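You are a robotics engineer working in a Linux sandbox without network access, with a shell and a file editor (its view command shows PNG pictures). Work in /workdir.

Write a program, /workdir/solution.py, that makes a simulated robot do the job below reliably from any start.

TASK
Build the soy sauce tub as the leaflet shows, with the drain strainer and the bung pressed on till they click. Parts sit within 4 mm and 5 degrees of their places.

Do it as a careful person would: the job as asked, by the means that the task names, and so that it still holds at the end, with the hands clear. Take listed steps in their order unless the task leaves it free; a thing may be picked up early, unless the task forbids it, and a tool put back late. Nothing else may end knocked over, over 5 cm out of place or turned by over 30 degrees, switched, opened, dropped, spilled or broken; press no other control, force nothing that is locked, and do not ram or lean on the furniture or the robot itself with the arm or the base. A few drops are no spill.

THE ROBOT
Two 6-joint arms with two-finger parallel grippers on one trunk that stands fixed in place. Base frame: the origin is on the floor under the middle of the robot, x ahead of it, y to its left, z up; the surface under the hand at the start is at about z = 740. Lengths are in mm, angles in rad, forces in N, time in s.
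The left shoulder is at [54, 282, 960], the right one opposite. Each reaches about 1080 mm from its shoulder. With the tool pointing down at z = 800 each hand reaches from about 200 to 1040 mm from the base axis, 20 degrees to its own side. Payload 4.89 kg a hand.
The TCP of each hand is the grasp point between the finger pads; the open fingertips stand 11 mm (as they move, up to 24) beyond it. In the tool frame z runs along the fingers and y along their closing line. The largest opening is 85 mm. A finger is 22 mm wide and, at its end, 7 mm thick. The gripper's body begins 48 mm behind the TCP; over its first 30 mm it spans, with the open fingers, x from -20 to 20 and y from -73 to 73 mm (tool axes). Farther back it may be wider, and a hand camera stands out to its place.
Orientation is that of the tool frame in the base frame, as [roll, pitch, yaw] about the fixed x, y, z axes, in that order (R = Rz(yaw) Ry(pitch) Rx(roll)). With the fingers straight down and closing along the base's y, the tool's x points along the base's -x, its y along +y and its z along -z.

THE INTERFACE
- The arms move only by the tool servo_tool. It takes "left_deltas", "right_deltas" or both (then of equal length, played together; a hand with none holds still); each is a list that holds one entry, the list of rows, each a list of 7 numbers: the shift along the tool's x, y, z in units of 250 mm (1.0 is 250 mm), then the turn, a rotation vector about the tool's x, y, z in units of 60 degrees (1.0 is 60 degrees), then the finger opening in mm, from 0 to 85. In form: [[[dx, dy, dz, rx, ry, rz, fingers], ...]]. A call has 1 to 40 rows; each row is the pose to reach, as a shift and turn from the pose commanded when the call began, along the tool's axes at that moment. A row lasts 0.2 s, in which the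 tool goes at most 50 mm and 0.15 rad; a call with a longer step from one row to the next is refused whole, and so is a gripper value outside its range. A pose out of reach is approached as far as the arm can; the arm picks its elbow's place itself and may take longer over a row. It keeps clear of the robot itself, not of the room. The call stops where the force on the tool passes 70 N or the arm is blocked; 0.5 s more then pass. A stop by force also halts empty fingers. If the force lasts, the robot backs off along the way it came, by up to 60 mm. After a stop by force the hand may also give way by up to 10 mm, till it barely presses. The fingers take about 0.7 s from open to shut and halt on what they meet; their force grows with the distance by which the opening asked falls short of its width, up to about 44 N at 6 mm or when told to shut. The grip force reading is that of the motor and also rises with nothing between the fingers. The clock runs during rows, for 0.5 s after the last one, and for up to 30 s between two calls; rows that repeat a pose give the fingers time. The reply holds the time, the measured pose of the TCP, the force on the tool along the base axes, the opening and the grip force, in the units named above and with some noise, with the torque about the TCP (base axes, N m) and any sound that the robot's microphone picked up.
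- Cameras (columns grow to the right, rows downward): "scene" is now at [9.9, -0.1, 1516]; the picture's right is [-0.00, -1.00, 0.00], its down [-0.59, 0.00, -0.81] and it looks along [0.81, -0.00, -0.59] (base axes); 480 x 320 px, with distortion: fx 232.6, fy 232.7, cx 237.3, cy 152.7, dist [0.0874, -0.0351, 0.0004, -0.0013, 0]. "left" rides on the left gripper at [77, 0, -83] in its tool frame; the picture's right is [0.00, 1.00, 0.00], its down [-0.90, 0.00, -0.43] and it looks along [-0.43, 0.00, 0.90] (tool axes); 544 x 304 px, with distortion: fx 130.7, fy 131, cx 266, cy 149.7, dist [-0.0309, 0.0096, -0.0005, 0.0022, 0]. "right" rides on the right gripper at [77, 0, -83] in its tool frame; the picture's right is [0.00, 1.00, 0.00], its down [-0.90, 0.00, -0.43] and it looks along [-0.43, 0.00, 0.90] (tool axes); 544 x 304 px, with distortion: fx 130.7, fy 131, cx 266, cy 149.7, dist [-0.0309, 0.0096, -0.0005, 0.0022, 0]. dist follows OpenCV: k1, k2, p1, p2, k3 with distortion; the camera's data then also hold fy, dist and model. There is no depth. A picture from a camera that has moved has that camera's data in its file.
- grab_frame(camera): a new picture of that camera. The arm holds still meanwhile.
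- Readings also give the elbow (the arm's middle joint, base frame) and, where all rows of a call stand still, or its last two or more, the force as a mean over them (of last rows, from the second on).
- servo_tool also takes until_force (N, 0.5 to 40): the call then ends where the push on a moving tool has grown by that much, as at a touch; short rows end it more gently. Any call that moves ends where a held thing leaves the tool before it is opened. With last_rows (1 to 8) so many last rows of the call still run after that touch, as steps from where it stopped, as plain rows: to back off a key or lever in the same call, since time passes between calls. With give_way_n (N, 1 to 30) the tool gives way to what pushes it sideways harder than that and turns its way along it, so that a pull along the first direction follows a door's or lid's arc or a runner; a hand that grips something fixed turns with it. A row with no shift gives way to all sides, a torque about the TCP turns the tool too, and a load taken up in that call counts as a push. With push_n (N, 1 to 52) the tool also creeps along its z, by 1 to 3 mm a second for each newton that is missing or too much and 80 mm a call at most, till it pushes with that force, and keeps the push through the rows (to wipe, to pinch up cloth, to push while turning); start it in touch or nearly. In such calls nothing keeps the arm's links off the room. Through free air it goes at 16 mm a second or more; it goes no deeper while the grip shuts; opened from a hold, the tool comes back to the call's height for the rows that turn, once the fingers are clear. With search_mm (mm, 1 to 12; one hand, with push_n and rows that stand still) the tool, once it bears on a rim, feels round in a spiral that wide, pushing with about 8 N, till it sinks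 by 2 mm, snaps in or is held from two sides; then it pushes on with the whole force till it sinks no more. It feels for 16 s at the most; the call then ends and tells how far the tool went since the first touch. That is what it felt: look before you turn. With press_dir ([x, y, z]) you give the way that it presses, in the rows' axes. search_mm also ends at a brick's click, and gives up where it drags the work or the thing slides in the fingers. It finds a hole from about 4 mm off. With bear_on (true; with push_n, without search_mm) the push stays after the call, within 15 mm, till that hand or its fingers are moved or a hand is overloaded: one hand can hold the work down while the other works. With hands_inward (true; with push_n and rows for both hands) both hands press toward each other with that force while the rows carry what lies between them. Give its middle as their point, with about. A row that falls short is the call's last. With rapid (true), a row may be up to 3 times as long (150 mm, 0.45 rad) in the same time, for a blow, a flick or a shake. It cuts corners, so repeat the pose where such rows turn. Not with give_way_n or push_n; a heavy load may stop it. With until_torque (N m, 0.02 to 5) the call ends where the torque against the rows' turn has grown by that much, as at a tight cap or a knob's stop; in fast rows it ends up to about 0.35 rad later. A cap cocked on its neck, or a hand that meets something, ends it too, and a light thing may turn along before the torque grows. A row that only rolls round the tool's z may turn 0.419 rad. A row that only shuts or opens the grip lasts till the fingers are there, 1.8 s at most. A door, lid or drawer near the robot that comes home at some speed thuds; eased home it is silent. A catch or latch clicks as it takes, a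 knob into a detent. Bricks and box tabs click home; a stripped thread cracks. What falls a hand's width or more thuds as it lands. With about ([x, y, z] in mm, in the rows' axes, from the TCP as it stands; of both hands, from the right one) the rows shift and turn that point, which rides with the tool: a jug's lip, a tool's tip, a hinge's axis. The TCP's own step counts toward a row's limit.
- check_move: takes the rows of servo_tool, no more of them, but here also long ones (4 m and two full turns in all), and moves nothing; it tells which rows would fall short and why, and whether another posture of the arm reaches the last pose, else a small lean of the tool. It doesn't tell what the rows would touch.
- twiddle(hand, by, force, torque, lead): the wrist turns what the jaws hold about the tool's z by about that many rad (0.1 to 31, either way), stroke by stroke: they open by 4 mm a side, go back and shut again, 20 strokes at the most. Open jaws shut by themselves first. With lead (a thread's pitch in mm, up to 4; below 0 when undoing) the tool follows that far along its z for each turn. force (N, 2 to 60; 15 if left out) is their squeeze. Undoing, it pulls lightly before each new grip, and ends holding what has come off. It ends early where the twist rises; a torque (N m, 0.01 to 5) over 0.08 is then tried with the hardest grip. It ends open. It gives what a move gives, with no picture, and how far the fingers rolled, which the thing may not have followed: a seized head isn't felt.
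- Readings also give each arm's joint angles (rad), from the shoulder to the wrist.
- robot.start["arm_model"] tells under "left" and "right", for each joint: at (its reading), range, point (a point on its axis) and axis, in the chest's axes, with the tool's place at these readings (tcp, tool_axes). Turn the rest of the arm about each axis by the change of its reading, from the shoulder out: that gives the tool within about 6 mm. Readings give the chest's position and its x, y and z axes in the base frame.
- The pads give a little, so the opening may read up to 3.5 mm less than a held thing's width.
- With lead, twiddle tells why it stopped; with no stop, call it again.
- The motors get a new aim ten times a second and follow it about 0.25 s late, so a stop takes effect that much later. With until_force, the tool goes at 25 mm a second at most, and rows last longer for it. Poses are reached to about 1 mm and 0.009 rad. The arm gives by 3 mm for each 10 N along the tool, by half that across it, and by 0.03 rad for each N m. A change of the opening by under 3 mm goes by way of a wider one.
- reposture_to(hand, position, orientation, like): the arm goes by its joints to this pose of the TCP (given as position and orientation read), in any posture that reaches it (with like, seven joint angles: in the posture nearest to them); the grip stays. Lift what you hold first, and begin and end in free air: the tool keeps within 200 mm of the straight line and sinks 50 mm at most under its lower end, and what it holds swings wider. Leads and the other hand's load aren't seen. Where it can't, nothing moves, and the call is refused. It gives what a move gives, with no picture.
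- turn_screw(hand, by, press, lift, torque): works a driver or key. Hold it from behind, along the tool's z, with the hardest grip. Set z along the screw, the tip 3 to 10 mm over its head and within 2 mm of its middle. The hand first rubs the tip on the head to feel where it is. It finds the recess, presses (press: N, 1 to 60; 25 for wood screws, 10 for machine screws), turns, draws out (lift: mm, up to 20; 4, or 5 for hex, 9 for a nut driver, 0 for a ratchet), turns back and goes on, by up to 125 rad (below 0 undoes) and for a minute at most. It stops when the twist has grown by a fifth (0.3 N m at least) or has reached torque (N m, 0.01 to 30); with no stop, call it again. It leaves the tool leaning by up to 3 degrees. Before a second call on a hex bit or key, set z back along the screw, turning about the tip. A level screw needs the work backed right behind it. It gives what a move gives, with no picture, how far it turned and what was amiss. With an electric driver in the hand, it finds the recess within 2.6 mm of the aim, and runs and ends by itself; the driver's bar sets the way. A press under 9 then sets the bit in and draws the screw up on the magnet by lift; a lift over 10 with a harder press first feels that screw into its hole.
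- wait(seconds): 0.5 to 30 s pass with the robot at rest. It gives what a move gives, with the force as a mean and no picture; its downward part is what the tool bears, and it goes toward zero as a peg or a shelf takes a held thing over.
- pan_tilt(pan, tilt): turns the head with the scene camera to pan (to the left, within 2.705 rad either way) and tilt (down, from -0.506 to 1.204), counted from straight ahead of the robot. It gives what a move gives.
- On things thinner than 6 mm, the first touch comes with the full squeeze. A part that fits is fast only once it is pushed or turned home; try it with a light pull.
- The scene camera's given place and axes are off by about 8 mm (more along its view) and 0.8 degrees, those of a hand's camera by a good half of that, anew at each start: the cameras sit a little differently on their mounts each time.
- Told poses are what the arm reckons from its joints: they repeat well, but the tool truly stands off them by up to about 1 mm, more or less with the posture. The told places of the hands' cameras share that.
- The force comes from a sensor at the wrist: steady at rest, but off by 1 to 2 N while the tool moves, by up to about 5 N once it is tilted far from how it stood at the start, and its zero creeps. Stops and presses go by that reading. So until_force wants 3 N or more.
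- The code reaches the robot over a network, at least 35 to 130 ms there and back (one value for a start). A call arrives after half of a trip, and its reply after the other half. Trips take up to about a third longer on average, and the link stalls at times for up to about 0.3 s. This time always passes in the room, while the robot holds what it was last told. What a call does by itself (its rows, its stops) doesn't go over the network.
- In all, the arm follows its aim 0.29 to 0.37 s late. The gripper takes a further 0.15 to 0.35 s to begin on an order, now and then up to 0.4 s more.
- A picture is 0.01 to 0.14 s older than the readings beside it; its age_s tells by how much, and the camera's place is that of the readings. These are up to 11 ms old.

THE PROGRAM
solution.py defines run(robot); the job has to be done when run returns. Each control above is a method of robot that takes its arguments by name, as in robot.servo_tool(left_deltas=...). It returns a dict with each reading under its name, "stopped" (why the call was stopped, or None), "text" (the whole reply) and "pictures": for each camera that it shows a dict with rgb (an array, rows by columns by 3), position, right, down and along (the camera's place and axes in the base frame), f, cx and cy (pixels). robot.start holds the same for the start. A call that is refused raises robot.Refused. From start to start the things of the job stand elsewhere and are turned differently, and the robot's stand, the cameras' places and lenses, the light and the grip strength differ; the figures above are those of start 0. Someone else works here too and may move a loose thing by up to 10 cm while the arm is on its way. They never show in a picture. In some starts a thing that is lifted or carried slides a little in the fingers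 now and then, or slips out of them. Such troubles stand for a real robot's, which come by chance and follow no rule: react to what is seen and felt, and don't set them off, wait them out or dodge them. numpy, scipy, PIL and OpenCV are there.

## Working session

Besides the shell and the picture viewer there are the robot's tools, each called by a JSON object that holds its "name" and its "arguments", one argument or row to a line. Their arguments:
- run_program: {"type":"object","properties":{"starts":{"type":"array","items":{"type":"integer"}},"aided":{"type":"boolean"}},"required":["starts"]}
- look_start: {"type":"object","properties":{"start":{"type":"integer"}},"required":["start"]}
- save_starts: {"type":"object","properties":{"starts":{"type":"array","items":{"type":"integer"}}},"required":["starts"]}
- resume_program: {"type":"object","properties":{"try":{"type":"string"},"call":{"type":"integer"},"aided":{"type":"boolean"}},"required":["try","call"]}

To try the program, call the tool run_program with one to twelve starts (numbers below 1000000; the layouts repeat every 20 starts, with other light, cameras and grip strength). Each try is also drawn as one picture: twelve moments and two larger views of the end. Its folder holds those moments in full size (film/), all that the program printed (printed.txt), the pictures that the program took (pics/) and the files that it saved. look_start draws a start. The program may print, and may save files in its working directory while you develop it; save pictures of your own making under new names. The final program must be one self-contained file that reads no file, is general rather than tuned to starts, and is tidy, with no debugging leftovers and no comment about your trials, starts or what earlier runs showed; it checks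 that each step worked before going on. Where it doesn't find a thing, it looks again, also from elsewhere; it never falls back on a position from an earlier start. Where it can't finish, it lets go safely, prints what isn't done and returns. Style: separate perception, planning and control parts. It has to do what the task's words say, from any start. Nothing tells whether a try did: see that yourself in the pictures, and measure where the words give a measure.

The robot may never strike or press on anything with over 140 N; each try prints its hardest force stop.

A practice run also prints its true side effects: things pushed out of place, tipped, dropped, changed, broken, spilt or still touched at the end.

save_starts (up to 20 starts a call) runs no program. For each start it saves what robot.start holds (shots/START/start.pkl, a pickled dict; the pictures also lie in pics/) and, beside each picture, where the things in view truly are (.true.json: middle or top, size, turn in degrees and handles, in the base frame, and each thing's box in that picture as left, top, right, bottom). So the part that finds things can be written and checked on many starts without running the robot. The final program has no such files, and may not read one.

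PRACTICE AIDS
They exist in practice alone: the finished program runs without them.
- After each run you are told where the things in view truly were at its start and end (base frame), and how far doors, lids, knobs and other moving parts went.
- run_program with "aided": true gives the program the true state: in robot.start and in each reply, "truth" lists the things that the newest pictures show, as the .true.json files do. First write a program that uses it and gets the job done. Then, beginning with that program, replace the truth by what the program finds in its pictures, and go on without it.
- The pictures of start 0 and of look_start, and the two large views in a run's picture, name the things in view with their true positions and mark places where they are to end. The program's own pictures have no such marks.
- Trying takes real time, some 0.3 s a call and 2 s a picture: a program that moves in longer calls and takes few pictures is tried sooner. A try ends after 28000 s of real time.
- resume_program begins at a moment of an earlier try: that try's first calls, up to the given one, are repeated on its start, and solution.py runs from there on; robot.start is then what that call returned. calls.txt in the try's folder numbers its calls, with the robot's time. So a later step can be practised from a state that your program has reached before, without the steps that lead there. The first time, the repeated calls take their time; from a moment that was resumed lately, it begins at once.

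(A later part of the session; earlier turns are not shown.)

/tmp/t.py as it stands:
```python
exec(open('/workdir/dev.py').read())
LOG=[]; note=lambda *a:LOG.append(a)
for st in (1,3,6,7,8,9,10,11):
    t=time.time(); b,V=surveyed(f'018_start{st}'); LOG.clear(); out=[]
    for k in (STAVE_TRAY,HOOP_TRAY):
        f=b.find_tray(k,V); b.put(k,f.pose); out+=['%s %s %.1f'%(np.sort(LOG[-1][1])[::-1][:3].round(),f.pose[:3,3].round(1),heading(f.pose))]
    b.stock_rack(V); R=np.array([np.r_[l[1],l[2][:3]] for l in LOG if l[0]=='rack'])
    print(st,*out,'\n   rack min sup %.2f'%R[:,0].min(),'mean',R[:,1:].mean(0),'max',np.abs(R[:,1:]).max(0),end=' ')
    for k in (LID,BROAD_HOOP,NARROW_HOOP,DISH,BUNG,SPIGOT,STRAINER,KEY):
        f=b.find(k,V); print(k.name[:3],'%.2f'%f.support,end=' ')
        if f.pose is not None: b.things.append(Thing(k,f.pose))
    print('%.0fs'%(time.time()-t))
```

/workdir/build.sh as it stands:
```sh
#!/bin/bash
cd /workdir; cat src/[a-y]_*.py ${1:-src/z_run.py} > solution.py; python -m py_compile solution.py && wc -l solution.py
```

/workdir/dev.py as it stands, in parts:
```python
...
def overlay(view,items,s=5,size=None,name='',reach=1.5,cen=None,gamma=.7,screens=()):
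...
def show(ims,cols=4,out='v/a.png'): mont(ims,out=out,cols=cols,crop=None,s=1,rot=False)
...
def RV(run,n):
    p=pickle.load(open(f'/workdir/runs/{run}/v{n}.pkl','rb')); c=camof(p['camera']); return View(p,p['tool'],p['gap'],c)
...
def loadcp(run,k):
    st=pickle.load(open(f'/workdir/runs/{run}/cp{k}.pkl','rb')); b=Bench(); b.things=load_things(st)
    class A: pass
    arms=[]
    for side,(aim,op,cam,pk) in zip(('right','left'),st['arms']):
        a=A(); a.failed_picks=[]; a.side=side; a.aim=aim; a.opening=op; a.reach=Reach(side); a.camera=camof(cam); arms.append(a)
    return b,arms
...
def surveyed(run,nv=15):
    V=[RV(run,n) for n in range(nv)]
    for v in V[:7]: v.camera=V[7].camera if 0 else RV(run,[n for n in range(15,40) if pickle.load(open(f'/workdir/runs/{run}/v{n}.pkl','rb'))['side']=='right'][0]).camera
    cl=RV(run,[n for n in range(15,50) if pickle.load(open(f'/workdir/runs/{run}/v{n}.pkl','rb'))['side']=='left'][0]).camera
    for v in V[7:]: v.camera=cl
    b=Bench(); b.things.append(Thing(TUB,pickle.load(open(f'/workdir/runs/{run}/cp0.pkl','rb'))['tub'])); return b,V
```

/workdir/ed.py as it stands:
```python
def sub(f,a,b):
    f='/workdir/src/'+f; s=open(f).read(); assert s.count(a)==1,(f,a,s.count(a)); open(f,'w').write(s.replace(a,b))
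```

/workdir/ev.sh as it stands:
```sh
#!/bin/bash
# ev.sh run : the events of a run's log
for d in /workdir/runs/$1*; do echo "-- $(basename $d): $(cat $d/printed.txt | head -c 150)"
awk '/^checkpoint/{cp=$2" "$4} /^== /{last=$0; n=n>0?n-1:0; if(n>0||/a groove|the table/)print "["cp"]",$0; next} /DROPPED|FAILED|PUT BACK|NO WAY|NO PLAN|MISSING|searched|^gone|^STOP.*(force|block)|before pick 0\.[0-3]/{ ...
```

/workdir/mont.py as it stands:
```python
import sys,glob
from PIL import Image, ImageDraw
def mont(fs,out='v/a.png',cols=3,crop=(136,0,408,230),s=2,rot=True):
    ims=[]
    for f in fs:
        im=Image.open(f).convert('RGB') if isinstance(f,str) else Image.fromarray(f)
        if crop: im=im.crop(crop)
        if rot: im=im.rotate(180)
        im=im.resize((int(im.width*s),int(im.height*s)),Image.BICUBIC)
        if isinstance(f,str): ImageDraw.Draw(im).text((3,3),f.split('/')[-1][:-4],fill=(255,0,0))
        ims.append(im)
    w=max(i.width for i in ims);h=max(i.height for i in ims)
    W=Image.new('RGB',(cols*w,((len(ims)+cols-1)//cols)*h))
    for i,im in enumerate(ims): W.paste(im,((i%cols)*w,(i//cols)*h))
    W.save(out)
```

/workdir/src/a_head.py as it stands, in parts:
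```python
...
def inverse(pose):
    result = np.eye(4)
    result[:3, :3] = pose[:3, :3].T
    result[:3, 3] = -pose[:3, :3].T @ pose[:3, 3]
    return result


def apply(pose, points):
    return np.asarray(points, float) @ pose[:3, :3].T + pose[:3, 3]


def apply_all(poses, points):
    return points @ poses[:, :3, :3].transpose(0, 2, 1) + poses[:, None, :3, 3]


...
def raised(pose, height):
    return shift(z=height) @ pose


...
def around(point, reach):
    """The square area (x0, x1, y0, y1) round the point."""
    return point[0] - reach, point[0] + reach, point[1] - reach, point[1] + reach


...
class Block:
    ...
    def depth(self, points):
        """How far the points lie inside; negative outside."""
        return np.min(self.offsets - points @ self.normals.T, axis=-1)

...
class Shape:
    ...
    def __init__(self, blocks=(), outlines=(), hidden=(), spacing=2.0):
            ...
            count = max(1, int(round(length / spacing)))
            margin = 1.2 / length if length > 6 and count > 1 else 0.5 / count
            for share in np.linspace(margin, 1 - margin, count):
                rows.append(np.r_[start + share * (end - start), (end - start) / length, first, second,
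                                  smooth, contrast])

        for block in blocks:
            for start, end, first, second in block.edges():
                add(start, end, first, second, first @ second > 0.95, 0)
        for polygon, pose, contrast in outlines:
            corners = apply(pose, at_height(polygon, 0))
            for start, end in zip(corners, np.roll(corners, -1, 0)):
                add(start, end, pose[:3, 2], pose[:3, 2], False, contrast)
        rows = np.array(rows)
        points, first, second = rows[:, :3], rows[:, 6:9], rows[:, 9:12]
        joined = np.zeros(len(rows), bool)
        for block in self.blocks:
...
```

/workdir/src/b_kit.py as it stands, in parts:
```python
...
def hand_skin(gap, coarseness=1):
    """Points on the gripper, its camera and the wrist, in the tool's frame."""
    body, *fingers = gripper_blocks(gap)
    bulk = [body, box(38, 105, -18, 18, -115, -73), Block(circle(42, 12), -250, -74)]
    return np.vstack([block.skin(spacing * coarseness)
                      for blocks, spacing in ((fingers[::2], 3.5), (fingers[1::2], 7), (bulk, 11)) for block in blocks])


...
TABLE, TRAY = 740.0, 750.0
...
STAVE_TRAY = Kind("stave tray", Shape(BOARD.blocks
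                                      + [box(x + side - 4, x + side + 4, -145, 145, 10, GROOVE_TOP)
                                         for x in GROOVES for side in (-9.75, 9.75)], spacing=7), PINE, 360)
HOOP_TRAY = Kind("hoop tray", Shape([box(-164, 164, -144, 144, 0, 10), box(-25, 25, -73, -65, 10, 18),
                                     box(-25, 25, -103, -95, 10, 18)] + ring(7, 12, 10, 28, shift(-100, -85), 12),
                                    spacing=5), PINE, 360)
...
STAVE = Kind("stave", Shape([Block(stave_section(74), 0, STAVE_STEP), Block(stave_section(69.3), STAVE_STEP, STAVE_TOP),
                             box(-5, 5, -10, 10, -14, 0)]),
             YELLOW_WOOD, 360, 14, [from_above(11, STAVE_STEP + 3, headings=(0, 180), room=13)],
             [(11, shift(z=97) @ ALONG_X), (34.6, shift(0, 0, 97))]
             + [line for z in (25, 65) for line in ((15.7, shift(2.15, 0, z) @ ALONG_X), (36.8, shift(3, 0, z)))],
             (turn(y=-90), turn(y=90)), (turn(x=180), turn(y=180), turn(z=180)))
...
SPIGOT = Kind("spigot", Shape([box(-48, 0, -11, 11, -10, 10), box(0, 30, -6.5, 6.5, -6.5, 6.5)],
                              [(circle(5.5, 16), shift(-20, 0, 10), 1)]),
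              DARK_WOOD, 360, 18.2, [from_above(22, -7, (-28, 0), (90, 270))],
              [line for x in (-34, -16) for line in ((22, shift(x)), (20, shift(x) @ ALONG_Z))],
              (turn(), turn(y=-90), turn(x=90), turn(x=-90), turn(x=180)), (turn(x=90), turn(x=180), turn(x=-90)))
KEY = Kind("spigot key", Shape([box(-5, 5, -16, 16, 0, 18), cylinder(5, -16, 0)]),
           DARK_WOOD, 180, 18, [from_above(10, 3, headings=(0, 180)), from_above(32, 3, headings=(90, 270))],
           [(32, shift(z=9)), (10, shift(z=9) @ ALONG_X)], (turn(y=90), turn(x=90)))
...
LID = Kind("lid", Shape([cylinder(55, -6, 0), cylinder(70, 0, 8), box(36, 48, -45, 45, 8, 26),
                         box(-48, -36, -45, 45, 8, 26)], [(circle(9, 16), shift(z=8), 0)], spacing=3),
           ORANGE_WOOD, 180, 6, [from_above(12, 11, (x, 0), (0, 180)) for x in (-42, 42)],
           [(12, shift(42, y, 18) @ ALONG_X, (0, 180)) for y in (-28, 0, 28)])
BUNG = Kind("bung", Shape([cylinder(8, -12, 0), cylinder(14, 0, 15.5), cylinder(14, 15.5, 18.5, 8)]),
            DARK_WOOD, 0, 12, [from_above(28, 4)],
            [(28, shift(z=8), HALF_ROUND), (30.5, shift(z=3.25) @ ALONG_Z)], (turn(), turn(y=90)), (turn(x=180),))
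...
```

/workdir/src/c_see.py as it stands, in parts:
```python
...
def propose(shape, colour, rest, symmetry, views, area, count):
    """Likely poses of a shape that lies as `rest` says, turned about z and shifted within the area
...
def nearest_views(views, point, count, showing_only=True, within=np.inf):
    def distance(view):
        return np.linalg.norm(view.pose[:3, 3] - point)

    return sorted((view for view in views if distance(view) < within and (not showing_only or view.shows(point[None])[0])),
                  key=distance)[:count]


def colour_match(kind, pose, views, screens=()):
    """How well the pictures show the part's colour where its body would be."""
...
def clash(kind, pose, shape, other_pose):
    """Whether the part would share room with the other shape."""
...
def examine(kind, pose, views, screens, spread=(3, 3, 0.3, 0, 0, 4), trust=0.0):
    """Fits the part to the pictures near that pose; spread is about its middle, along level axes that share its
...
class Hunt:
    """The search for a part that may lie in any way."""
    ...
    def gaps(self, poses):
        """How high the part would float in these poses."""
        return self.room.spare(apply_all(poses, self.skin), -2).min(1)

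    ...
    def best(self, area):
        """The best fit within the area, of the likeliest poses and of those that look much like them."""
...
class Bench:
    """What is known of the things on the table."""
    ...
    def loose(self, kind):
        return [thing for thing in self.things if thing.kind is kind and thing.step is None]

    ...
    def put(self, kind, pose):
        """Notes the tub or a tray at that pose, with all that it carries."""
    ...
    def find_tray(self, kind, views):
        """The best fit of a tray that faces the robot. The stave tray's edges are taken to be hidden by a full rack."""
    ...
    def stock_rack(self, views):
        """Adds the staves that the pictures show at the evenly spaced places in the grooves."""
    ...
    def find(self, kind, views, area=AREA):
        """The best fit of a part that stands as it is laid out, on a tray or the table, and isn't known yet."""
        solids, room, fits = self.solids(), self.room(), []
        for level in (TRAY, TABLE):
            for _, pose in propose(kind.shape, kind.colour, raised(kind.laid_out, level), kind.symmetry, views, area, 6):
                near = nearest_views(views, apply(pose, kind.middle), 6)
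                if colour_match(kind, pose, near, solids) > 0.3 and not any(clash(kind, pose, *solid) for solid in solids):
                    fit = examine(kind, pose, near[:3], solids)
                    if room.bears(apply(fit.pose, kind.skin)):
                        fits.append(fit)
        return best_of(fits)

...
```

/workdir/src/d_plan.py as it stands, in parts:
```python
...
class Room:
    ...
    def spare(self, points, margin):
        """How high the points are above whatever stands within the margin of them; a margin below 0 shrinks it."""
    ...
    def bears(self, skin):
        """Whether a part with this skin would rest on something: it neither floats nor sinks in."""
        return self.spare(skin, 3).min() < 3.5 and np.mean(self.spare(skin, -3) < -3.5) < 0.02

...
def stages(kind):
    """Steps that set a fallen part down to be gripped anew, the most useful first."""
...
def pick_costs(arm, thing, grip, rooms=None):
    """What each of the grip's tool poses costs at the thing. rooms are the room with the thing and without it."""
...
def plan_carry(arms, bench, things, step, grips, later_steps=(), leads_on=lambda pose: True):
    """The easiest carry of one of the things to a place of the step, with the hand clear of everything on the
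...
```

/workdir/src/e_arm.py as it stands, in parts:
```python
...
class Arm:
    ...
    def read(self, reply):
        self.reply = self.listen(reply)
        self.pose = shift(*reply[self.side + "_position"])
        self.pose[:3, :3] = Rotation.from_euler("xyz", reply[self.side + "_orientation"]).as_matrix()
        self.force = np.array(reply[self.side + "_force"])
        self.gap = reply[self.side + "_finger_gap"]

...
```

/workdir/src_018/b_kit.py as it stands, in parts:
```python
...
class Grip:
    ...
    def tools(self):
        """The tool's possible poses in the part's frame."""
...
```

```bash
cd /workdir; ./build.sh; cp -r src src_021; python /tmp/t.py; diff src_019/b_kit.py src/b_kit.py; nproc; free -g
```

```text
2050 solution.py
1 [84. 53. 47.] [788.8 234.5 739.5] -0.0 [80. 66. 44.] [ 788.  -325.2  740.4] -0.1 
   rack min sup 0.73 mean [-0.45  0.46  0.88] max [0.66 1.2  1.65] lid 0.73 bro 0.71 nar 0.71 dri 0.72 bun 0.63 spi 0.82 dra 0.69 spi 0.76 17s
3 [81. 52. 37.] [787.4 235.6 739.4] -0.1 [71. 57.] [ 786.4 -325.7  739.9] -0.1 
   rack min sup 0.60 mean [-0.2  -0.03  0.87] max [0.52 0.4  1.26] lid 0.78 bro 0.75 nar 0.72 dri 0.82 bun 0.66 spi 0.83 dra 0.61 spi 0.78 16s
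6 [86. 48. 41.] [787.8 234.9 740.5] 0.0 [75. 56.] [ 787.9 -323.9  739.9] -0.6 
   rack min sup 0.64 mean [-0.41  0.1   0.78] max [0.94 1.06 1.32] lid 0.00 bro 0.69 nar 0.67 dri 0.74 bun 0.61 spi 0.81 dra 0.78 spi 0.65 15s
7 [76. 50. 49.] [787.9 235.1 739.8] 0.2 [70.] [ 788.  -325.6  740.6] -0.1 
   rack min sup 0.61 mean [-0.55  0.12  0.65] max [1.08 1.02 1.45] lid 0.71 bro 0.65 nar 0.66 dri 0.81 bun 0.67 spi 0.82 dra 0.65 spi 0.81 15s
8 [82. 56. 45.] [787.4 229.1 739.5] 1.7 [80. 61.] [ 787.5 -325.5  741. ] 0.0 
   rack min sup 0.66 mean [-0.5   0.19  0.81] max [0.9  1.   1.63] lid 0.68 bro 0.74 nar 0.74 dri 0.84 bun 0.63 spi 0.84 dra 0.60 spi 0.85 15s
9 [81. 53. 42.] [788.1 234.8 740.1] -0.0 [73. 61.] [ 788.2 -325.9  740.3] -0.3 
   rack min sup 0.55 mean [-0.45  0.01  0.79] max [1.06 1.16 1.29] lid 0.63 bro 0.67 nar 0.64 dri 0.70 bun 0.54 spi 0.81 dra 0.59 spi 0.67 14s
10 [85. 58. 52.] [788.  235.7 739. ] -0.0 [76.] [ 786.8 -325.1  740.4] -0.2 
   rack min sup 0.69 mean [-0.43  0.02  1.04] max [0.83 0.51 1.65] lid 0.78 bro 0.67 nar 0.74 dri 0.79 bun 0.69 spi 0.90 dra 0.72 spi 0.85 14s
11 [70. 50. 35.] [787.1 235.3 740.2] -0.0 [77. 58.] [ 786.6 -325.4  740.6] 0.0 
   rack min sup 0.66 mean [-0.36 -0.19  1.1 ] max [0.65 0.58 1.77] lid 0.71 bro 0.71 nar 0.68 dri 0.75 bun 0.54 spi 0.79 dra 0.68 spi 0.72 14s
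107c107
<     """One thing: where it was last seen, the kind of thing that it is seated in and the step that built it in."""
---
>     """One thing: where it was last seen, the kind of thing that carries it and the step that built it in."""
115a116,123
>     @property
>     def stands(self):
>         return tilt(self.pose) < 3
> 
>     @property
>     def racked(self):
>         return self.kind is STAVE and self.on is STAVE_TRAY and self.stands
> 
156c164
<     return Kind(name, Shape(ring(radius - 1.5, radius + 1.5, 0, height), spacing=4), COPPER, 0, 0, grips,
---
>     return Kind(name, Shape(ring(radius - 1, radius + 1, 0, height), spacing=4), COPPER, 0, 0, grips,
176a185
> TRAYS = STAVE_TRAY, HOOP_TRAY
184c193
< STRAINER = Kind("drain strainer", Shape([cylinder(18, 0, 22), cylinder(18, 22, 26.5, 15.7)],
---
> STRAINER = Kind("drain strainer", Shape([cylinder(18, 0, 22), cylinder(18, 22, 27.5, 14.5)],
187c196
<                 [(36, shift(z=12), HALF_ROUND), (26.5, shift(z=13.25) @ ALONG_Z)], (turn(), turn(y=90)),
---
>                 [(36, shift(z=12), HALF_ROUND), (27.5, shift(z=13.75) @ ALONG_Z)], (turn(), turn(y=90)),
199,200c208,209
< BROAD_HOOP = hoop("broad hoop", 76.5, 26, 9)
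< NARROW_HOOP = hoop("narrow hoop", 72, 16, 6)
---
> BROAD_HOOP = hoop("broad hoop", 77, 26, 9)
> NARROW_HOOP = hoop("narrow hoop", 72.5, 16, 6)
202,208c211,217
< LID = Kind("lid", Shape([cylinder(55, -7, 0), cylinder(70, 0, 8), box(36, 48, -45, 45, 8, 24),
<                          box(-48, -36, -45, 45, 8, 24)], [(circle(8, 16), shift(z=8), 0)], spacing=3),
<            ORANGE_WOOD, 180, 7, [from_above(12, 10, (x, 0), (0, 180)) for x in (-42, 42)],
<            [(12, shift(42, y, 17) @ ALONG_X, (0, 180)) for y in (-28, 0, 28)])
< BUNG = Kind("bung", Shape([cylinder(8, -14, 0), cylinder(14, 0, 13.5), cylinder(14, 13.5, 16.5, 11)]),
<             DARK_WOOD, 0, 14, [from_above(28, 3)],
<             [(28, shift(z=7), HALF_ROUND), (30.5, shift(z=1.25) @ ALONG_Z)], (turn(), turn(y=90)), (turn(x=180),))
---
> LID = Kind("lid", Shape([cylinder(55, -6, 0), cylinder(70, 0, 8), box(36, 48, -45, 45, 8, 26),
>                          box(-48, -36, -45, 45, 8, 26)], [(circle(9, 16), shift(z=8), 0)], spacing=3),
>            ORANGE_WOOD, 180, 6, [from_above(12, 11, (x, 0), (0, 180)) for x in (-42, 42)],
>            [(12, shift(42, y, 18) @ ALONG_X, (0, 180)) for y in (-28, 0, 28)])
> BUNG = Kind("bung", Shape([cylinder(8, -12, 0), cylinder(14, 0, 15.5), cylinder(14, 15.5, 18.5, 8)]),
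>             DARK_WOOD, 0, 12, [from_above(28, 4)],
>             [(28, shift(z=8), HALF_ROUND), (30.5, shift(z=3.25) @ ALONG_Z)], (turn(), turn(y=90)), (turn(x=180),))
2
               total        used        free      shared  buff/cache   available
Mem:               3           0           2           0           0           3
Swap:              0           0           0
```

```bash
cd /workdir; cat > /tmp/u.py <<'E'
exec(open('/workdir/dev.py').read())
for st in (6,9,11,1):
    b,V=surveyed(f'018_start{st}')
    for k in (STAVE_TRAY,HOOP_TRAY):
        f=b.find_tray(k,V); b.put(k,f.pose)
    b.stock_rack(V)
    for kind in (LID,BUNG):
        solids, room = b.solids(), b.room()
        for level in (TRAY,):
            for sc, pose in propose(kind.shape, kind.colour, raised(kind.laid_out, level), kind.symmetry, V, Bench.AREA, 3):
                near = nearest_views(V, apply(pose, kind.middle), 6)
                cm=colour_match(kind, pose, near, solids); cl=any(clash(kind, pose, *solid) for solid in solids)
                fit = examine(kind, pose, near[:3], solids)
                f2 = examine(kind, pose, near[:3], solids,(3,3,3,0,0,4))
                sk=apply(fit.pose, kind.skin)
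                print(st,kind.name,'%.2f'%sc,pose[:3,3],'cm %.2f'%cm,cl,'%.2f'%fit.support,fit.pose[:3,3],room.bears(sk),room.spare(sk,3).min(),np.mean(room.spare(sk,-3)<-3.5),'| free z %.2f'%f2.support,f2.pose[:3,3])
E
python /tmp/u.py
```

```text
6 lid 1.10 [699.83 295.33 756.  ] cm 0.85 True 0.76 [699.5  295.88 756.73] True 0.193452192043992 0.0 | free z 0.78 [699.58 295.37 757.51]
6 lid 0.57 [ 706.49 -262.21  756.  ] cm 0.19 False 0.14 [ 705.43 -263.26  755.91] True 0.042561722980735794 0.0 | free z 0.14 [ 705.42 -263.36  755.56]
6 lid 0.55 [ 696.5  -257.22  756.  ] cm 0.19 False 0.12 [ 697.03 -257.44  755.64] True -0.23486939388590145 0.0 | free z 0.12 [ 696.94 -257.5   755.37]
6 bung 0.97 [663.07 164.57 762.  ] cm 0.81 False 0.61 [662.65 164.26 762.95] True 0.4153531726323081 0.0 | free z 0.66 [662.74 164.29 763.83]
6 bung 0.71 [ 687.07 -400.93  762.  ] cm 0.81 True 0.47 [ 685.81 -402.55  761.95] True -17.925199835192643 0.0 | free z 0.46 [ 685.81 -402.53  762.  ]
6 bung 0.68 [ 789.07 -417.43  762.  ] cm 0.89 False 0.47 [ 787.93 -418.95  762.28] False -7.592982871609934 0.02295918367346939 | free z 0.51 [ 787.99 -418.74  762.74]
9 lid 1.15 [699.83 295.33 756.  ] cm 0.92 False 0.63 [700.13 295.75 756.66] True 0.5696521114792858 0.0 | free z 0.66 [700.17 295.43 757.29]
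9 lid 0.62 [ 704.82 -268.87  756.  ] cm 0.17 False 0.12 [ 704.81 -268.22  755.25] True -1.0795202875236782 0.0 | free z 0.13 [ 704.7  -268.5   754.61]
9 lid 0.54 [ 871.25 -263.87  756.  ] cm 0.18 False 0.13 [ 871.67 -265.23  755.61] True -0.710127877945979 0.0 | free z 0.13 [ 872.   -265.36  754.8 ]
9 bung 1.00 [663.07 164.57 762.  ] cm 0.87 False 0.54 [663.18 165.63 762.23] True 0.1408761741190574 0.0 | free z 0.57 [663.27 164.94 763.85]
9 bung 0.69 [ 690.07 -403.93  762.  ] cm 0.76 True 0.37 [ 688.97 -405.13  761.4 ] True -18.92285646903099 0.002551020408163265 | free z 0.41 [ 688.84 -406.6   759.34]
9 bung 0.64 [ 789.07 -420.43  762.  ] cm 0.82 False 0.50 [ 788.86 -421.36  761.95] True -8.37593183570516 0.017857142857142856 | free z 0.49 [ 788.85 -421.44  761.79]
11 lid 1.15 [698.16 295.33 756.  ] cm 0.93 False 0.71 [698.72 296.31 756.91] True 0.6901564973013592 0.0 | free z 0.74 [698.82 295.84 757.58]
11 lid 0.59 [ 703.16 -267.2   756.  ] cm 0.20 True 0.13 [ 703.12 -266.29  755.92] True -0.7301414469671954 0.0 | free z 0.13 [ 703.13 -266.27  755.76]
11 lid 0.54 [ 869.58 -265.54  756.  ] cm 0.20 True 0.13 [ 869.54 -265.96  756.02] True -0.6227578436593149 0.0 | free z 0.13 [ 869.46 -266.01  756.28]
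11 bung 1.02 [661.57 164.57 762.  ] cm 0.89 False 0.54 [661.11 165.08 762.72] True 0.5066746059173965 0.0 | free z 0.52 [661.13 165.05 763.09]
11 bung 0.69 [ 688.57 -403.93  762.  ] cm 0.75 True 0.41 [ 687.76 -405.87  761.47] True -19.1795671809532 0.0 | free z 0.43 [ 687.75 -407.16  759.76]
11 bung 0.64 [ 787.57 -418.93  762.  ] cm 0.86 False 0.41 [ 787.63 -420.76  761.9 ] True -8.747556489630028 0.017857142857142856 | free z 0.41 [ 787.63 -420.97  761.72]
1 lid 1.11 [699.83 295.33 756.  ] cm 0.91 False 0.73 [700.64 295.66 756.62] True 1.1421154450675886 0.0 | free z 0.76 [700.69 295.42 757.38]
1 lid 0.57 [ 703.16 -268.87  756.  ] cm 0.19 False 0.15 [ 703.57 -268.92  755.73] True -0.6467015190801249 0.0 | free z 0.15 [ 703.44 -268.87  755.04]
1 lid 0.53 [ 871.25 -265.54  756.  ] cm 0.17 False 0.13 [ 871.52 -265.95  756.1 ] True -0.2765231233245231 0.0 | free z 0.13 [ 871.28 -265.95  756.42]
1 bung 0.99 [664.57 164.57 762.  ] cm 0.82 False 0.63 [663.01 164.57 762.88] True 1.3988510530895155 0.0 | free z 0.63 [663.11 164.66 763.63]
1 bung 0.73 [ 688.57 -403.93  762.  ] cm 0.78 True 0.44 [ 688.48 -405.61  761.56] True -18.811341167578803 0.0 | free z 0.46 [ 688.71 -406.46  760.24]
1 bung 0.69 [ 789.07 -418.93  762.  ] cm 0.86 False 0.45 [ 788.86 -419.82  762.34] False -8.038965501800362 0.02040816326530612 | free z 0.43 [ 788.9  -418.95  763.39]
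```

```bash
cd /workdir; python - <<'E'
from ed import sub
sub('a_head.py','first @ second > 0.95','first @ second > 0.88')
sub('c_see.py','''                if colour_match(kind, pose, near, solids) > 0.3 and not any(clash(kind, pose, *solid) for solid in solids):''','''                if (colour_match(kind, pose, near, solids) > 0.3
                        and not any(clash(kind, raised(pose, 2), *solid) for solid in solids)):''')
E
python /tmp/t.py | grep rack | cut -c60-; ./ev.sh 021_start26 | head -60
```

```text
  1.65] lid 0.73 bro 0.71 nar 0.71 dri 0.72 bun 0.77 spi 0.82 dra 0.69 spi 0.76 17s
  1.26] lid 0.78 bro 0.75 nar 0.72 dri 0.82 bun 0.88 spi 0.83 dra 0.61 spi 0.78 15s
6 1.32] lid 0.76 bro 0.69 nar 0.67 dri 0.74 bun 0.77 spi 0.81 dra 0.78 spi 0.65 17s
2 1.45] lid 0.71 bro 0.65 nar 0.66 dri 0.81 bun 0.82 spi 0.82 dra 0.65 spi 0.81 17s
  1.63] lid 0.68 bro 0.74 nar 0.74 dri 0.84 bun 0.81 spi 0.84 dra 0.60 spi 0.85 18s
6 1.29] lid 0.63 bro 0.67 nar 0.64 dri 0.70 bun 0.73 spi 0.81 dra 0.59 spi 0.67 19s
1 1.65] lid 0.78 bro 0.67 nar 0.74 dri 0.79 bun 0.86 spi 0.90 dra 0.72 spi 0.85 19s
8 1.77] lid 0.71 bro 0.71 nar 0.68 dri 0.75 bun 0.76 spi 0.79 dra 0.68 spi 0.72 19s
-- 021_start26: Stopped: no hand can bring the bung to its place. Not done: bung.
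[1 45] == drip dish left [737.3 136.7] 0.00 48 71.40
 DROPPED [738.5 -61.1 769.5] 
 searched drip dish 0.91 [738.5 6.6 763.1] 0.00 34.76 3
[2 72] == drip dish right [738.5 6.6] 0.00 48 135.60
[3 89] == spigot right [786.3 -378.7] 0.00 22 184.30
 DROPPED [755. -130.5 830.7] 
 searched spigot 0.85 [784.6 -298.6 761.6] 89.24 89.16 3
[4 113] == the table right [784.8 -289.6] 90.00 20 227.90
[5 125] == the table right [790. -545.9] 90.00 20 248.70
[6 137] == the table right [689.9 -555.1] 40.00 22 269.20
[9 175] == stave 1 left [816.6 357.8] 50.00 11 156.60
 DROPPED [858.2 221.5 918.6] heard: thud
 searched stave 0.93 [769.4 422.8 747.6] 89.98 -15.83 3
[10 200] == a groove left [813. 402.7] 60.00 34.60 388.40
[14 253] == stave 4 left [816.1 209.3] 40.00 11 449.30
 DROPPED [853.1 -116.2 850.1] 
 searched stave 0.84 [843.2 -83.4 819.9] 90.98 -174.56 3
[15 280] == the table right [816.4 -43.6] 110.00 36.80 555.40
[16 292] == a groove right [790. -507.] 70.00 34.60 580.40
[16 292] == a groove right [790. -507.] 70.00 34.60 580.40
 DROPPED [750.9 -395.5 813.9]
 searched stave 0.90 [810.2 -558.3 747.9] 91.01 -172.52 3
[17 316] == a groove right [778.8 -522.] 70.00 36.80 622.60
[22 380] == stave 8 left [910.4 259.2] 30.00 11 750.90
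 DROPPED [833.1 127.8 936.2]
 searched stave 0.87 [814.1 219.3 771.5] 89.76 -108.30 3
[23 404] == a groove right [861.3 210.6] 50.00 34.60 768.40
[26 450] == stave 10 left [817. 307.9] 25.00 11 901.40
 DROPPED [814.8 274.1 897.9]
 searched stave 0.74 [816.1 289.7 815.1] 20.92 0.41 3
[27 475] == stave 10 left [816.4 306.6] 15.00 11 950.80
 DROPPED [817.8 306. 789.4] 
 searched stave 0.74 [820.2 309. 812.1] 0.00 0.24 3
[28 499] == stave 10 left [817.3 308.9] 30.00 11 1001.80
[33 563] == lid left [698.5 296.] 20.00 12 1092.60
 DROPPED [781.6 122.5 956.] heard: thud, thud
 gone bung [661.7 165.6 766.2] 0.12 88 [-0.4 0.8 -0. 0. -0. -0.]
 searched lid 0.80 [724.3 218.3 766.4] 0.00 4.95 3
 searched bung 0.54 [832.1 -39.9 833.9] 96.48 -68.95 3
 searched bung 0.57 [889.9 -54.3 846.4] 63.70 74.19 3
 MISSING ['bung']
 searched bung 0.47 [826.2 -44.7 827.9] 116.80 -112.92 3
 searched bung 0.59 [835.7 -71.9 826.1] 70.28 -118.05 3
[34 632] == lid left [724.3 218.3] 20.00 12 1194.30
 NO PLAN bung
 searched bung 0.51 [770.8 -60.2 820.2] 79.25 129.72 3
 searched bung 0.58 [768.2 -58.1 813.] 81.79 95.76 3
 MISSING ['bung']
 MISSING ['bung']
 searched bung 0.16 [674.3 -643. 753.9] 68.29 -140.55 3
 searched bung 0.54 [768.7 -58.9 814.9] 76.97 -90.84 3
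[35 645] == the table right [765.6 -59.5] 100.00 28 1499.50
 PICK FAILED [0.5 0.3 -0.2] [0.1 -0.5 -0.4]
 searched bung 0.61 [768.4 -57.5 814.3] 77.19 -91.10 3
[36 741] == the table left [765.3 -58.1] 100.00 28 1424.70
 before pick 0.36 80 [-0.2 -0.2 0.1 0.8 -1. 0.2]
 searched bung 0.65 [769. -59. 813.7] 77.19 -90.43 3
[37 763] == the table right [765.9 -59.7] 100.00 28 1597.70
 before pick 0.35 75 [-0.2 -0.2 -0.1 -0.3 0.1 -0.]
```

```bash
cd /workdir; cat > /tmp/top.py <<'E'
exec(open('/workdir/dev.py').read())
def top(b,cen,R=130,s=2,name='',extra=None):
    room=b.room(); c=(np.array(cen[:2])-room.CORNER).astype(int)
    h=room.heights[c[0]-R:c[0]+R,c[1]-R:c[1]+R][::-1,::-1]
    im=cv2.applyColorMap(np.uint8(np.clip(np.sqrt(np.maximum(h-740,0)/200)*255,0,255)),cv2.COLORMAP_TURBO)[...,::-1]
    im=cv2.resize(np.ascontiguousarray(im),None,fx=s,fy=s,interpolation=cv2.INTER_NEAREST); cv2.putText(im,name,(3,12),0,.45,(255,255,255),1); return im
def lastcp(run): return max(int(f.split('cp')[-1][:-4]) for f in glob.glob(f'/workdir/runs/{run}/cp*.pkl'))
E
cat >> dev.py < <(tail -n +2 /tmp/top.py)
cat > /tmp/u.py <<'E'
exec(open('/workdir/dev.py').read())
ims=[]
for run,k,kind in (('021_start21',16,STAVE),('021_start23',None,SPIGOT),('021_start27',None,KEY)):
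    k=k or lastcp(run); b,arms=loadcp(run,k)
    th=[t for t in b.loose(kind) if not t.stands][0]; print(run,k,th.middle,'\n',th.pose)
    ims.append(top(b,th.middle,100,2,run))
show(ims,3)
E
python /tmp/u.py
```

```text
021_start21 16 [880.18 -25.94 827.75] 
 [[  0.82  -0.24  -0.51 902.94]
 [ -0.5    0.13  -0.86  16.38]
 [  0.27   0.96  -0.01 827.84]
 [  0.     0.     0.     1.  ]]
021_start23 4 [ 742.62 -168.6   758.08] 
 [[   0.7     0.7     0.18  748.88]
 [  -0.71    0.64    0.29 -175.02]
 [   0.09   -0.33    0.94  758.87]
 [   0.      0.      0.      1.  ]]
021_start27 5 [ 725.23 -157.46  745.83] 
 [[  -0.08   -0.15   -0.99  726.21]
 [  -0.03    0.99   -0.15 -157.31]
 [   1.      0.02   -0.09  745.92]
 [   0.      0.      0.      1.  ]]
```

View /workdir/v/a.png

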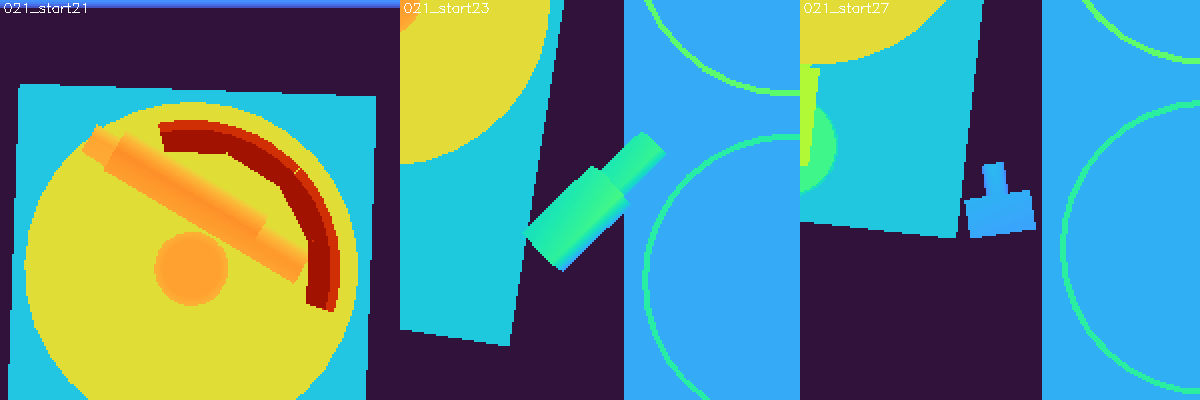

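```bash
cd /workdir; cat resc.py; cat > /tmp/u.py <<'E'
exec(open('/workdir/dev.py').read())
for run,k,kind in (('021_start21',16,STAVE),('021_start23',None,SPIGOT),('021_start27',None,KEY)):
    k=k or lastcp(run); b,arms=loadcp(run,k)
    th=[t for t in b.loose(kind) if not t.stands][0]; print(run)
    rooms=(b.room(),b.room(th))
    for g in kind.all_grips:
        print('  w',g.width,len(g.tools),[ (np.isfinite(pick_costs(a,th,g)).sum(), np.isfinite(pick_costs(a,th,g,rooms)).sum()) for a in arms])
    for st in stages(kind):
        t=time.time(); c=plan_carry(arms,b,[th],st,kind.all_grips); print('  stage',st.name,c and (c.arm.side,c.grip.width),'%.1fs'%(time.time()-t))
E
python /tmp/u.py | sed 's/np.int64//g'
```

```text
"""rescue planning on made-up fallen poses"""
import sys; args=sys.argv[1:]; __name__='x'; exec(open('/workdir/sim.py').read())
rng=np.random.default_rng(int(args[0]))
class A: pass
def arms_():
    out=[]
    for side in ('right','left'):
        a=A(); a.side=side; a.failed_picks=[]; a.reach=Reach(side); a.aim=shift(500,480*a.reach.sign,1020)@turn(y=180); out.append(a)
    return out
def state(st,k):
    b=Bench(); b.things=oracle(st)
    for i,step in enumerate(LEAFLET[:k]):
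        later=[s for s in LEAFLET[i+1:] if s.kind is step.kind]
        t=b.loose(step.kind)[0] if step.kind is not STAVE else min(b.loose(STAVE),key=lambda t:t.pose[1,3]+t.pose[0,3]/3)
        t.pose,t.step,t.on=step.base(b)@step.places[0],step,TUB
    return b
R={'stave':[turn(y=-90),turn(y=90),turn(x=105)],'drain strainer':[turn(y=90),turn(y=180)],'drip dish':[turn(y=180)],'spigot':[turn(x=90),turn(x=180),turn(y=-90),turn()],'spigot key':[turn(y=90),turn(x=90),turn(x=180)],
   'bung':[turn(y=90),turn(y=180)],'lid':[turn(),turn(y=10)],'broad hoop':[turn(y=12)],'narrow hoop':[turn(y=20)]}
for name in args[2:] or R:
    ks=[i for i,s in enumerate(LEAFLET) if s.kind.name==name]
    for ri,rest in enumerate(R[name]):
        res=[]; slow=0
        for n in range(int(args[1])):
            k=rng.choice(ks); step=LEAFLET[k]; b=state(rng.integers(20),k); arms=arms_()
            t=b.loose(step.kind)[0] if step.kind is not STAVE else min(b.loose(STAVE),key=lambda t:t.pose[1,3]+t.pose[0,3]/3)
            room=b.room(t); t.on=None
            while True:
                p=upright(rng.uniform(650,920),rng.uniform(-300,250),0,rng.uniform(0,360))@rest@shift(*-t.kind.middle)
                sp=room.spare(apply(p,t.kind.skin),2); p=raised(p,-sp.min()); g=room.spare(apply(p,t.kind.skin),2)-apply(p,t.kind.skin)[:,2]
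                if np.ptp(g)<1 and -g.max()<760 or t.kind in HOOPS+(LID,) and np.ptp(g)<20 and -g.max()<760: break
            t.pose=p; hops=''
            for hop in range(5):
                t0=time.time(); c=plan_rescue(arms,b,t,step,stages(step.kind)); slow=max(slow,time.time()-t0)
                if c is None: hops+='X(%d,%d)'%tuple(t.middle[:2]); break
                hops+='.' if c.step is step else 'g' if c.step.on else 't'
                if c.step is step: break
                t.pose=c.step.base(b)@c.place
            res.append(hops)
        print(name,ri,' '.join(res),'slow %.1f'%slow,flush=True)
021_start21
  w 11 42 [((14), (0)), ((6), (0))]
  w 11 294 [((126), (0)), ((98), (0))]
  w 34.6 456 [((0), (0)), ((0), (0))]
  w 15.7 504 [((112), (0)), ((148), (0))]
  w 36.8 460 [((0), (0)), ((0), (0))]
  w 15.7 504 [((126), (0)), ((140), (0))]
  w 36.8 462 [((0), (0)), ((0), (0))]
  stage a groove None 0.1s
  stage the table None 0.1s
  stage the table None 0.1s
021_start23
  w 22 42 [((42), (0)), ((18), (0))]
  w 22 504 [((190), (0)), ((70), (0))]
  w 20 504 [((80), (0)), ((14), (0))]
  w 22 504 [((180), (0)), ((70), (0))]
  w 20 504 [((84), (0)), ((14), (0))]
  stage the table None 0.1s
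  stage the table None 0.1s
  stage the table None 0.1s
  stage the table None 0.1s
  stage the table None 0.1s
021_start27
  w 10 42 [((0), (0)), ((0), (0))]
  w 32 42 [((7), (0)), ((14), (0))]
  w 32 436 [((70), (0)), ((104), (0))]
  w 10 502 [((0), (0)), ((0), (0))]
  stage the table None 0.1s
  stage the table None 0.1s
```

```bash
cd /workdir; cat > /tmp/u.py <<'E'
exec(open('/workdir/dev.py').read())
for run,k,kind in (('021_start21',16,STAVE),('021_start23',None,SPIGOT),('021_start27',None,KEY)):
    k=k or lastcp(run); b,arms=loadcp(run,k)
    th=[t for t in b.loose(kind) if not t.stands][0]; print(run)
    rooms=(b.room(),b.room(th))
    for g in kind.all_grips:
        ok=np.flatnonzero(np.isfinite(np.minimum(*[pick_costs(a,th,g) for a in arms])))
        if not len(ok): continue
        picks=th.pose@g.tools[ok]
        sk=hand_skin(g.opening); sk2=np.vstack([sk,hand_skin(g.width)])
        s0=rooms[0].spare(apply_all(picks,sk),1); s1=rooms[1].spare(apply_all(picks,sk2),1)
        m=np.minimum(s0.min(1),s1.min(1)); j=m.argmax()
        print('  w',g.width,'n own clear',(s0.min(1)>=1).sum(),'n other clear',(s1.min(1)>=1).sum(),'best %.1f'%m[j],'own %.1f'%s0[j].min(),sk[s0[j].argmin()],'other %.1f'%s1[j].min(),sk2[s1[j].argmin()],'dir',picks[j][:3,2])
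E
python /tmp/u.py | sed 's/np.int64//g'
```

```text
021_start21
  w 11 n own clear 0 n other clear 0 best -99.9 own -99.8 [-11.    12.    23.14] other -99.9 [-11.    13.5   23.95] dir [ 0.51  0.45 -0.73]
  w 11 n own clear 0 n other clear 0 best -82.2 own -81.2 [ 11.   -13.5   22.87] other -82.2 [ 11.   -13.5   23.95] dir [ 0.15 -0.27 -0.95]
  w 15.7 n own clear 0 n other clear 0 best -81.3 own -80.1 [ 11.   -24.    22.36] other -81.3 [ -1.57 -15.85  23.72] dir [ 0.33  0.02 -0.94]
  w 15.7 n own clear 0 n other clear 0 best -34.6 own -34.6 [ 16.   -38.76 -19.37] other -34.6 [ 16.   -38.76 -19.37] dir [ 0.24 -0.13 -0.96]
021_start23
  w 22 n own clear 0 n other clear 0 best -24.0 own -24.0 [-21.   68.5 -46. ] other -24.0 [-21.   68.5 -46. ] dir [ 0.42 -0.73 -0.54]
  w 22 n own clear 0 n other clear 0 best -12.2 own -12.2 [-18.   -52.5  -31.18] other -12.2 [-18.   -52.5  -31.18] dir [ 0.42 -0.73 -0.54]
  w 20 n own clear 0 n other clear 0 best -32.9 own -32.9 [-21.  -68.5 -46. ] other -32.9 [-21.  -68.5 -46. ] dir [ 0.42  0.84 -0.34]
  w 22 n own clear 0 n other clear 0 best -17.2 own -17.2 [  0.    68.75 -46.  ] other -17.2 [  0.    68.75 -46.  ] dir [-0.58  0.24 -0.78]
  w 20 n own clear 0 n other clear 0 best -31.3 own -31.3 [-21.  -68.5 -46. ] other -31.3 [-21.  -68.5 -46. ] dir [ 0.42  0.84 -0.34]
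021_start27
  w 32 n own clear 0 n other clear 0 best -29.6 own -29.6 [-11.   31.   20.5] other -29.6 [-11.   31.   20.5] dir [ 0.7   0.12 -0.71]
  w 32 n own clear 0 n other clear 0 best -11.1 own -11.1 [  7.86 -32.    20.2 ] other -11.1 [  7.86 -32.    20.2 ] dir [-0.57 -0.07 -0.82]
```

```bash
cd /workdir
grep -h "^searched" runs/021_*/log.txt runs/020_*/log.txt | sed -E 's/ +/ /g; s/\[ /[/g' | awk '{$1=""; print}' | sort | awk '{k=$1; if($2 !~ /^[0-9]/){k=k" "$2; s=$3} else s=$2; a[k]=a[k]" "s} END{for(k in a) print k":"a[k]}'; for s in 19 21 22 23 27; do W=100 ./ev.sh 021_start$s | grep -v "==" | head -24; done
```

```text
bung: 0.16 0.39 0.40 0.43 0.47 0.51 0.54 0.54 0.57 0.58 0.59 0.61 0.62 0.62 0.63 0.64 0.65 0.65 0.65 0.65 0.65 0.70 0.72 0.84
spigot: 0.73 0.76 0.85 0.85 0.86
spigot key: 0.65 0.78 0.80
lid: 0.63 0.69 0.73 0.79 0.80
drip dish: 0.69 0.88 0.91
broad hoop: 0.61 0.67
stave: 0.36 0.37 0.38 0.49 0.72 0.73 0.74 0.74 0.77 0.78 0.80 0.81 0.82 0.82 0.83 0.84 0.86 0.87 0.90 0.93
drain strainer: 0.63 0.71
-- 021_start19: The tub is built.
 DROPPED [857.4 -58.1 828.3] 
 searched drain strainer 0.71 [863.2 -105.5 825.6] 0.00 -119.33 3
 DROPPED [902.5 261.1 933.7] heard: thud
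 searched stave 0.82 [872.7 307.4 807.4] 47.07 0.04 3
 DROPPED [755.9 -44.8 933.3] heard: thud
 searched stave 0.86 [622.6 57. 747.7] 90.98 25.02 3
 before pick 0.29 273 [0.2 0.1 0. 0. 0. -1.4]
 searched broad hoop 0.67 [873.6 -293.6 763.] 0.00 175.52 3
 DROPPED [732. 225.2 922.7] heard: thud
 searched lid 0.79 [673.4 296. 766.4] 0.00 -178.29 3
-- 021_start21: Stopped: the stave is nowhere to be seen. Not done: stave 12, broad hoop, narrow hoop, lid, bung.
 DROPPED [719.4 -19.9 769.3] 
 searched drip dish 0.88 [733.9 110. 757.2] 0.00 41.14 3
 DROPPED [720.1 -19.4 822.3] 
 searched spigot 0.86 [734.6 -133.5 758.] 168.00 76.16 3
 DROPPED [742.5 -18.7 819.1] 
 searched spigot key 0.65 [742.6 -19.2 792.8] 0.00 -2.47 3
 DROPPED [814.9 41.7 885.9] heard: thud
 searched stave 0.80 [778.6 121.1 758.6] 88.41 -74.41 3
 DROPPED [897.9 25.8 835.5] 
 searched stave 0.83 [880.2 -25.9 827.7] 90.85 -31.09 3
 searched stave 0.78 [896.6 19.3 875.1] 15.43 28.31 3
 NO PLAN stave 12
 searched stave 0.38 [880.6 -26.9 827.8] 90.85 -33.03 3
 searched stave 0.37 [780.9 -19.9 859.9] 0.00 177.75 3
 MISSING ['stave']
 MISSING ['stave']
 searched stave 0.36 [879.8 -27.3 828.5] 90.85 -32.92 3
 searched stave 0.49 [942.2 45.2 798.1] 15.11 -44.85 3
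 MISSING ['stave']
 NO PLAN stave 12
-- 021_start22: Stopped: no hand can bring the lid to its place. Not done: lid, bung.
 DROPPED [734.7 -22.1 770.2] 
 searched drip dish 0.69 [734.3 -15.2 768.1] 12.57 158.40 3
 PUT BACK
 DROPPED [902.7 303.6 890.2] 
 searched stave 0.72 [914.8 307.2 812.9] 0.00 0.06 3
 DROPPED [804.9 215.7 871.8] 
 searched stave 0.77 [757.4 238.8 768.1] 91.39 -42.47 3
 DROPPED [871.3 -264. 770.4] 
 searched broad hoop 0.61 [870.2 -265.4 764.] 0.00 123.51 3
 DROPPED [861.2 -35.5 937.6] 
 searched lid 0.73 [672.8 131.6 766.1] 177.63 -121.26 3
 NO PLAN lid
 gone bung [662.1 164.1 766.8] 0.21 285 [-0.9 -0.1 0.3 -0. 0. 0.]
 searched lid 0.69 [672.6 131.4 766.2] 177.65 -116.18 3
 searched bung 0.40 [830.8 -29.1 831.9] 92.98 176.23 3
 MISSING ['bung']
 MISSING ['bung']
 searched bung 0.39 [887.5 -59.6 824.3] 61.35 -137.76 3
 searched bung 0.43 [829.8 -18.8 826.7] 77.40 -98.11 3
 MISSING ['bung']
 NO PLAN lid
-- 021_start23: Stopped: no hand can bring the spigot to its place. Not done: spigot, spigot key, stave 1, stave 2, stave 3, stave 4, stave 5, stave 6, stave 7, stave
 DROPPED [885.8 -311. 801.1] 
 searched drain strainer 0.63 [904.3 -414.5 763.9] 0.00 28.18 3
 DROPPED [723.6 -55.4 857.8] 
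 searched spigot 0.76 [742.6 -168.6 758.1] 19.72 -45.72 3
 NO PLAN spigot
 searched spigot 0.73 [742.7 -168.3 758.3] 19.72 -45.60 3
 NO PLAN spigot
-- 021_start27: Stopped: no hand can bring the spigot key to its place. Not done: spigot key, stave 1, stave 2, stave 3, stave 4, stave 5, stave 6, stave 7, stave 8, 
 DROPPED [777.9 -224.1 829.3] 
 searched spigot 0.85 [784.6 -369.6 764.9] 10.91 80.79 3
 DROPPED [771. -54.8 833.3] 
 searched spigot key 0.78 [725.2 -157.5 745.8] 94.93 -156.89 3
 NO PLAN spigot key
 searched spigot key 0.80 [725.3 -157.3 745.7] 94.93 -156.97 3
 NO PLAN spigot key
```

```bash
cd /workdir; grep -n "^searched bung\|^identify bung\|  view" runs/021_start26/log.txt | grep -B4 "searched bung" | cut -c1-130 | sed -E 's/ +/ /g' | grep -v "^--" | awk '/view/{v=v" "$3; next} /searched/{print v, $0; v=""}' | head -30
```

```text
 171 172 173 641:searched bung 0.54 [832.1 -39.9 833.9] 96.48 -68.95 3
 174 175 176 647:searched bung 0.57 [889.9 -54.3 846.4] 63.70 74.19 3
 184 185 186 663:searched bung 0.47 [826.2 -44.7 827.9] 116.80 -112.92 3
 187 188 189 669:searched bung 0.59 [835.7 -71.9 826.1] 70.28 -118.05 3
 198 199 200 698:searched bung 0.51 [770.8 -60.2 820.2] 79.25 129.72 3
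 201 202 203 704:searched bung 0.58 [768.2 -58.1 813. ] 81.79 95.76 3
 219 220 221 732:searched bung 0.16 [ 674.3 -643. 753.9] 68.29 -140.55 3
 222 223 224 738:searched bung 0.54 [768.7 -58.9 814.9] 76.97 -90.84 3
 231 232 233 755:searched bung 0.61 [768.4 -57.5 814.3] 77.19 -91.10 3
 240 241 242 771:searched bung 0.65 [769. -59. 813.7] 77.19 -90.43 3
 249 250 251 787:searched bung 0.65 [768.6 -59. 813.8] 77.19 -88.04 3
 258 259 260 805:searched bung 0.65 [768.6 -58.5 812.2] 80.71 117.44 3
 267 268 269 823:searched bung 0.65 [769. -57.3 812.5] 79.85 119.76 3
 276 277 278 841:searched bung 0.62 [768.9 -56.6 812.4] 79.08 120.16 3
 285 286 287 859:searched bung 0.64 [768.8 -58.2 812. ] 79.03 120.18 3
 294 295 296 877:searched bung 0.63 [768.9 -57.9 811.2] 78.70 121.03 3
 303 304 305 895:searched bung 0.72 [769.3 -58.2 809.9] 78.66 120.65 3
 312 313 314 913:searched bung 0.62 [769.1 -56.8 809.7] 78.78 119.05 3
 320 321 322 927:searched bung 0.65 [769. -56.7 809.4] 78.78 119.81 3
```

```bash
cd /workdir; cat > /tmp/u.py <<'E'
exec(open('/workdir/dev.py').read())
run='021_start26'; ims=[]
for ns,cp,mid in (((171,172,173),33,(832,-40,834)),((240,241,242),36,(769,-59,814))):
    b,arms=loadcp(run,cp); b.things=[t for t in b.things if t.kind is not BUNG]
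    V=[RV(run,n) for n in ns]
    h=Hunt(BUNG,V,b); f=h.best(around(mid,50)); print(f.support,apply(f.pose,BUNG.middle),[(round(a,2),round(s,2),round(p,2)) for a,s,p,_ in h.log[:3]],h.gaps(f.pose[None]))
    for t in b.things:
        d=np.max([bl.depth(apply(inverse(t.pose)@f.pose,BUNG.skin)) for bl in t.kind.shape.blocks],0)
        if d.max()>-3: print('   ',t.kind.name,d.max(),np.mean(d>2))
    ims+=[overlay(v,[(BUNG.shape,f.pose)],3,(330,300),screens=b.solids(),cen=mid) for v in V]
show(ims,3)
E
python /tmp/u.py
```

```text
0.521978021978022 [823.75 -44.28 824.57] [(np.float64(0.92), np.float64(0.8), np.float64(0.52)), (np.float64(0.89), np.float64(0.77), np.float64(0.51)), (np.float64(0.88), np.float64(0.84), np.float64(0.46))] [-5.2]
    tub bottom 5.204451161842542 0.05612244897959184
    drain strainer -2.6989489710673986 0.0
0.47515946271538345 [769.39 -62.06 816.44] [(np.float64(0.91), np.float64(0.51), np.float64(0.65)), (np.float64(0.74), np.float64(0.38), np.float64(0.55)), (np.float64(0.71), np.float64(0.47), np.float64(0.48))] [-5.76]
    tub bottom 4.133539882304376 0.04591836734693878
    broad hoop 0.3888882647585348 0.0
    spigot key 3.7487327205182197 0.02295918367346939
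```

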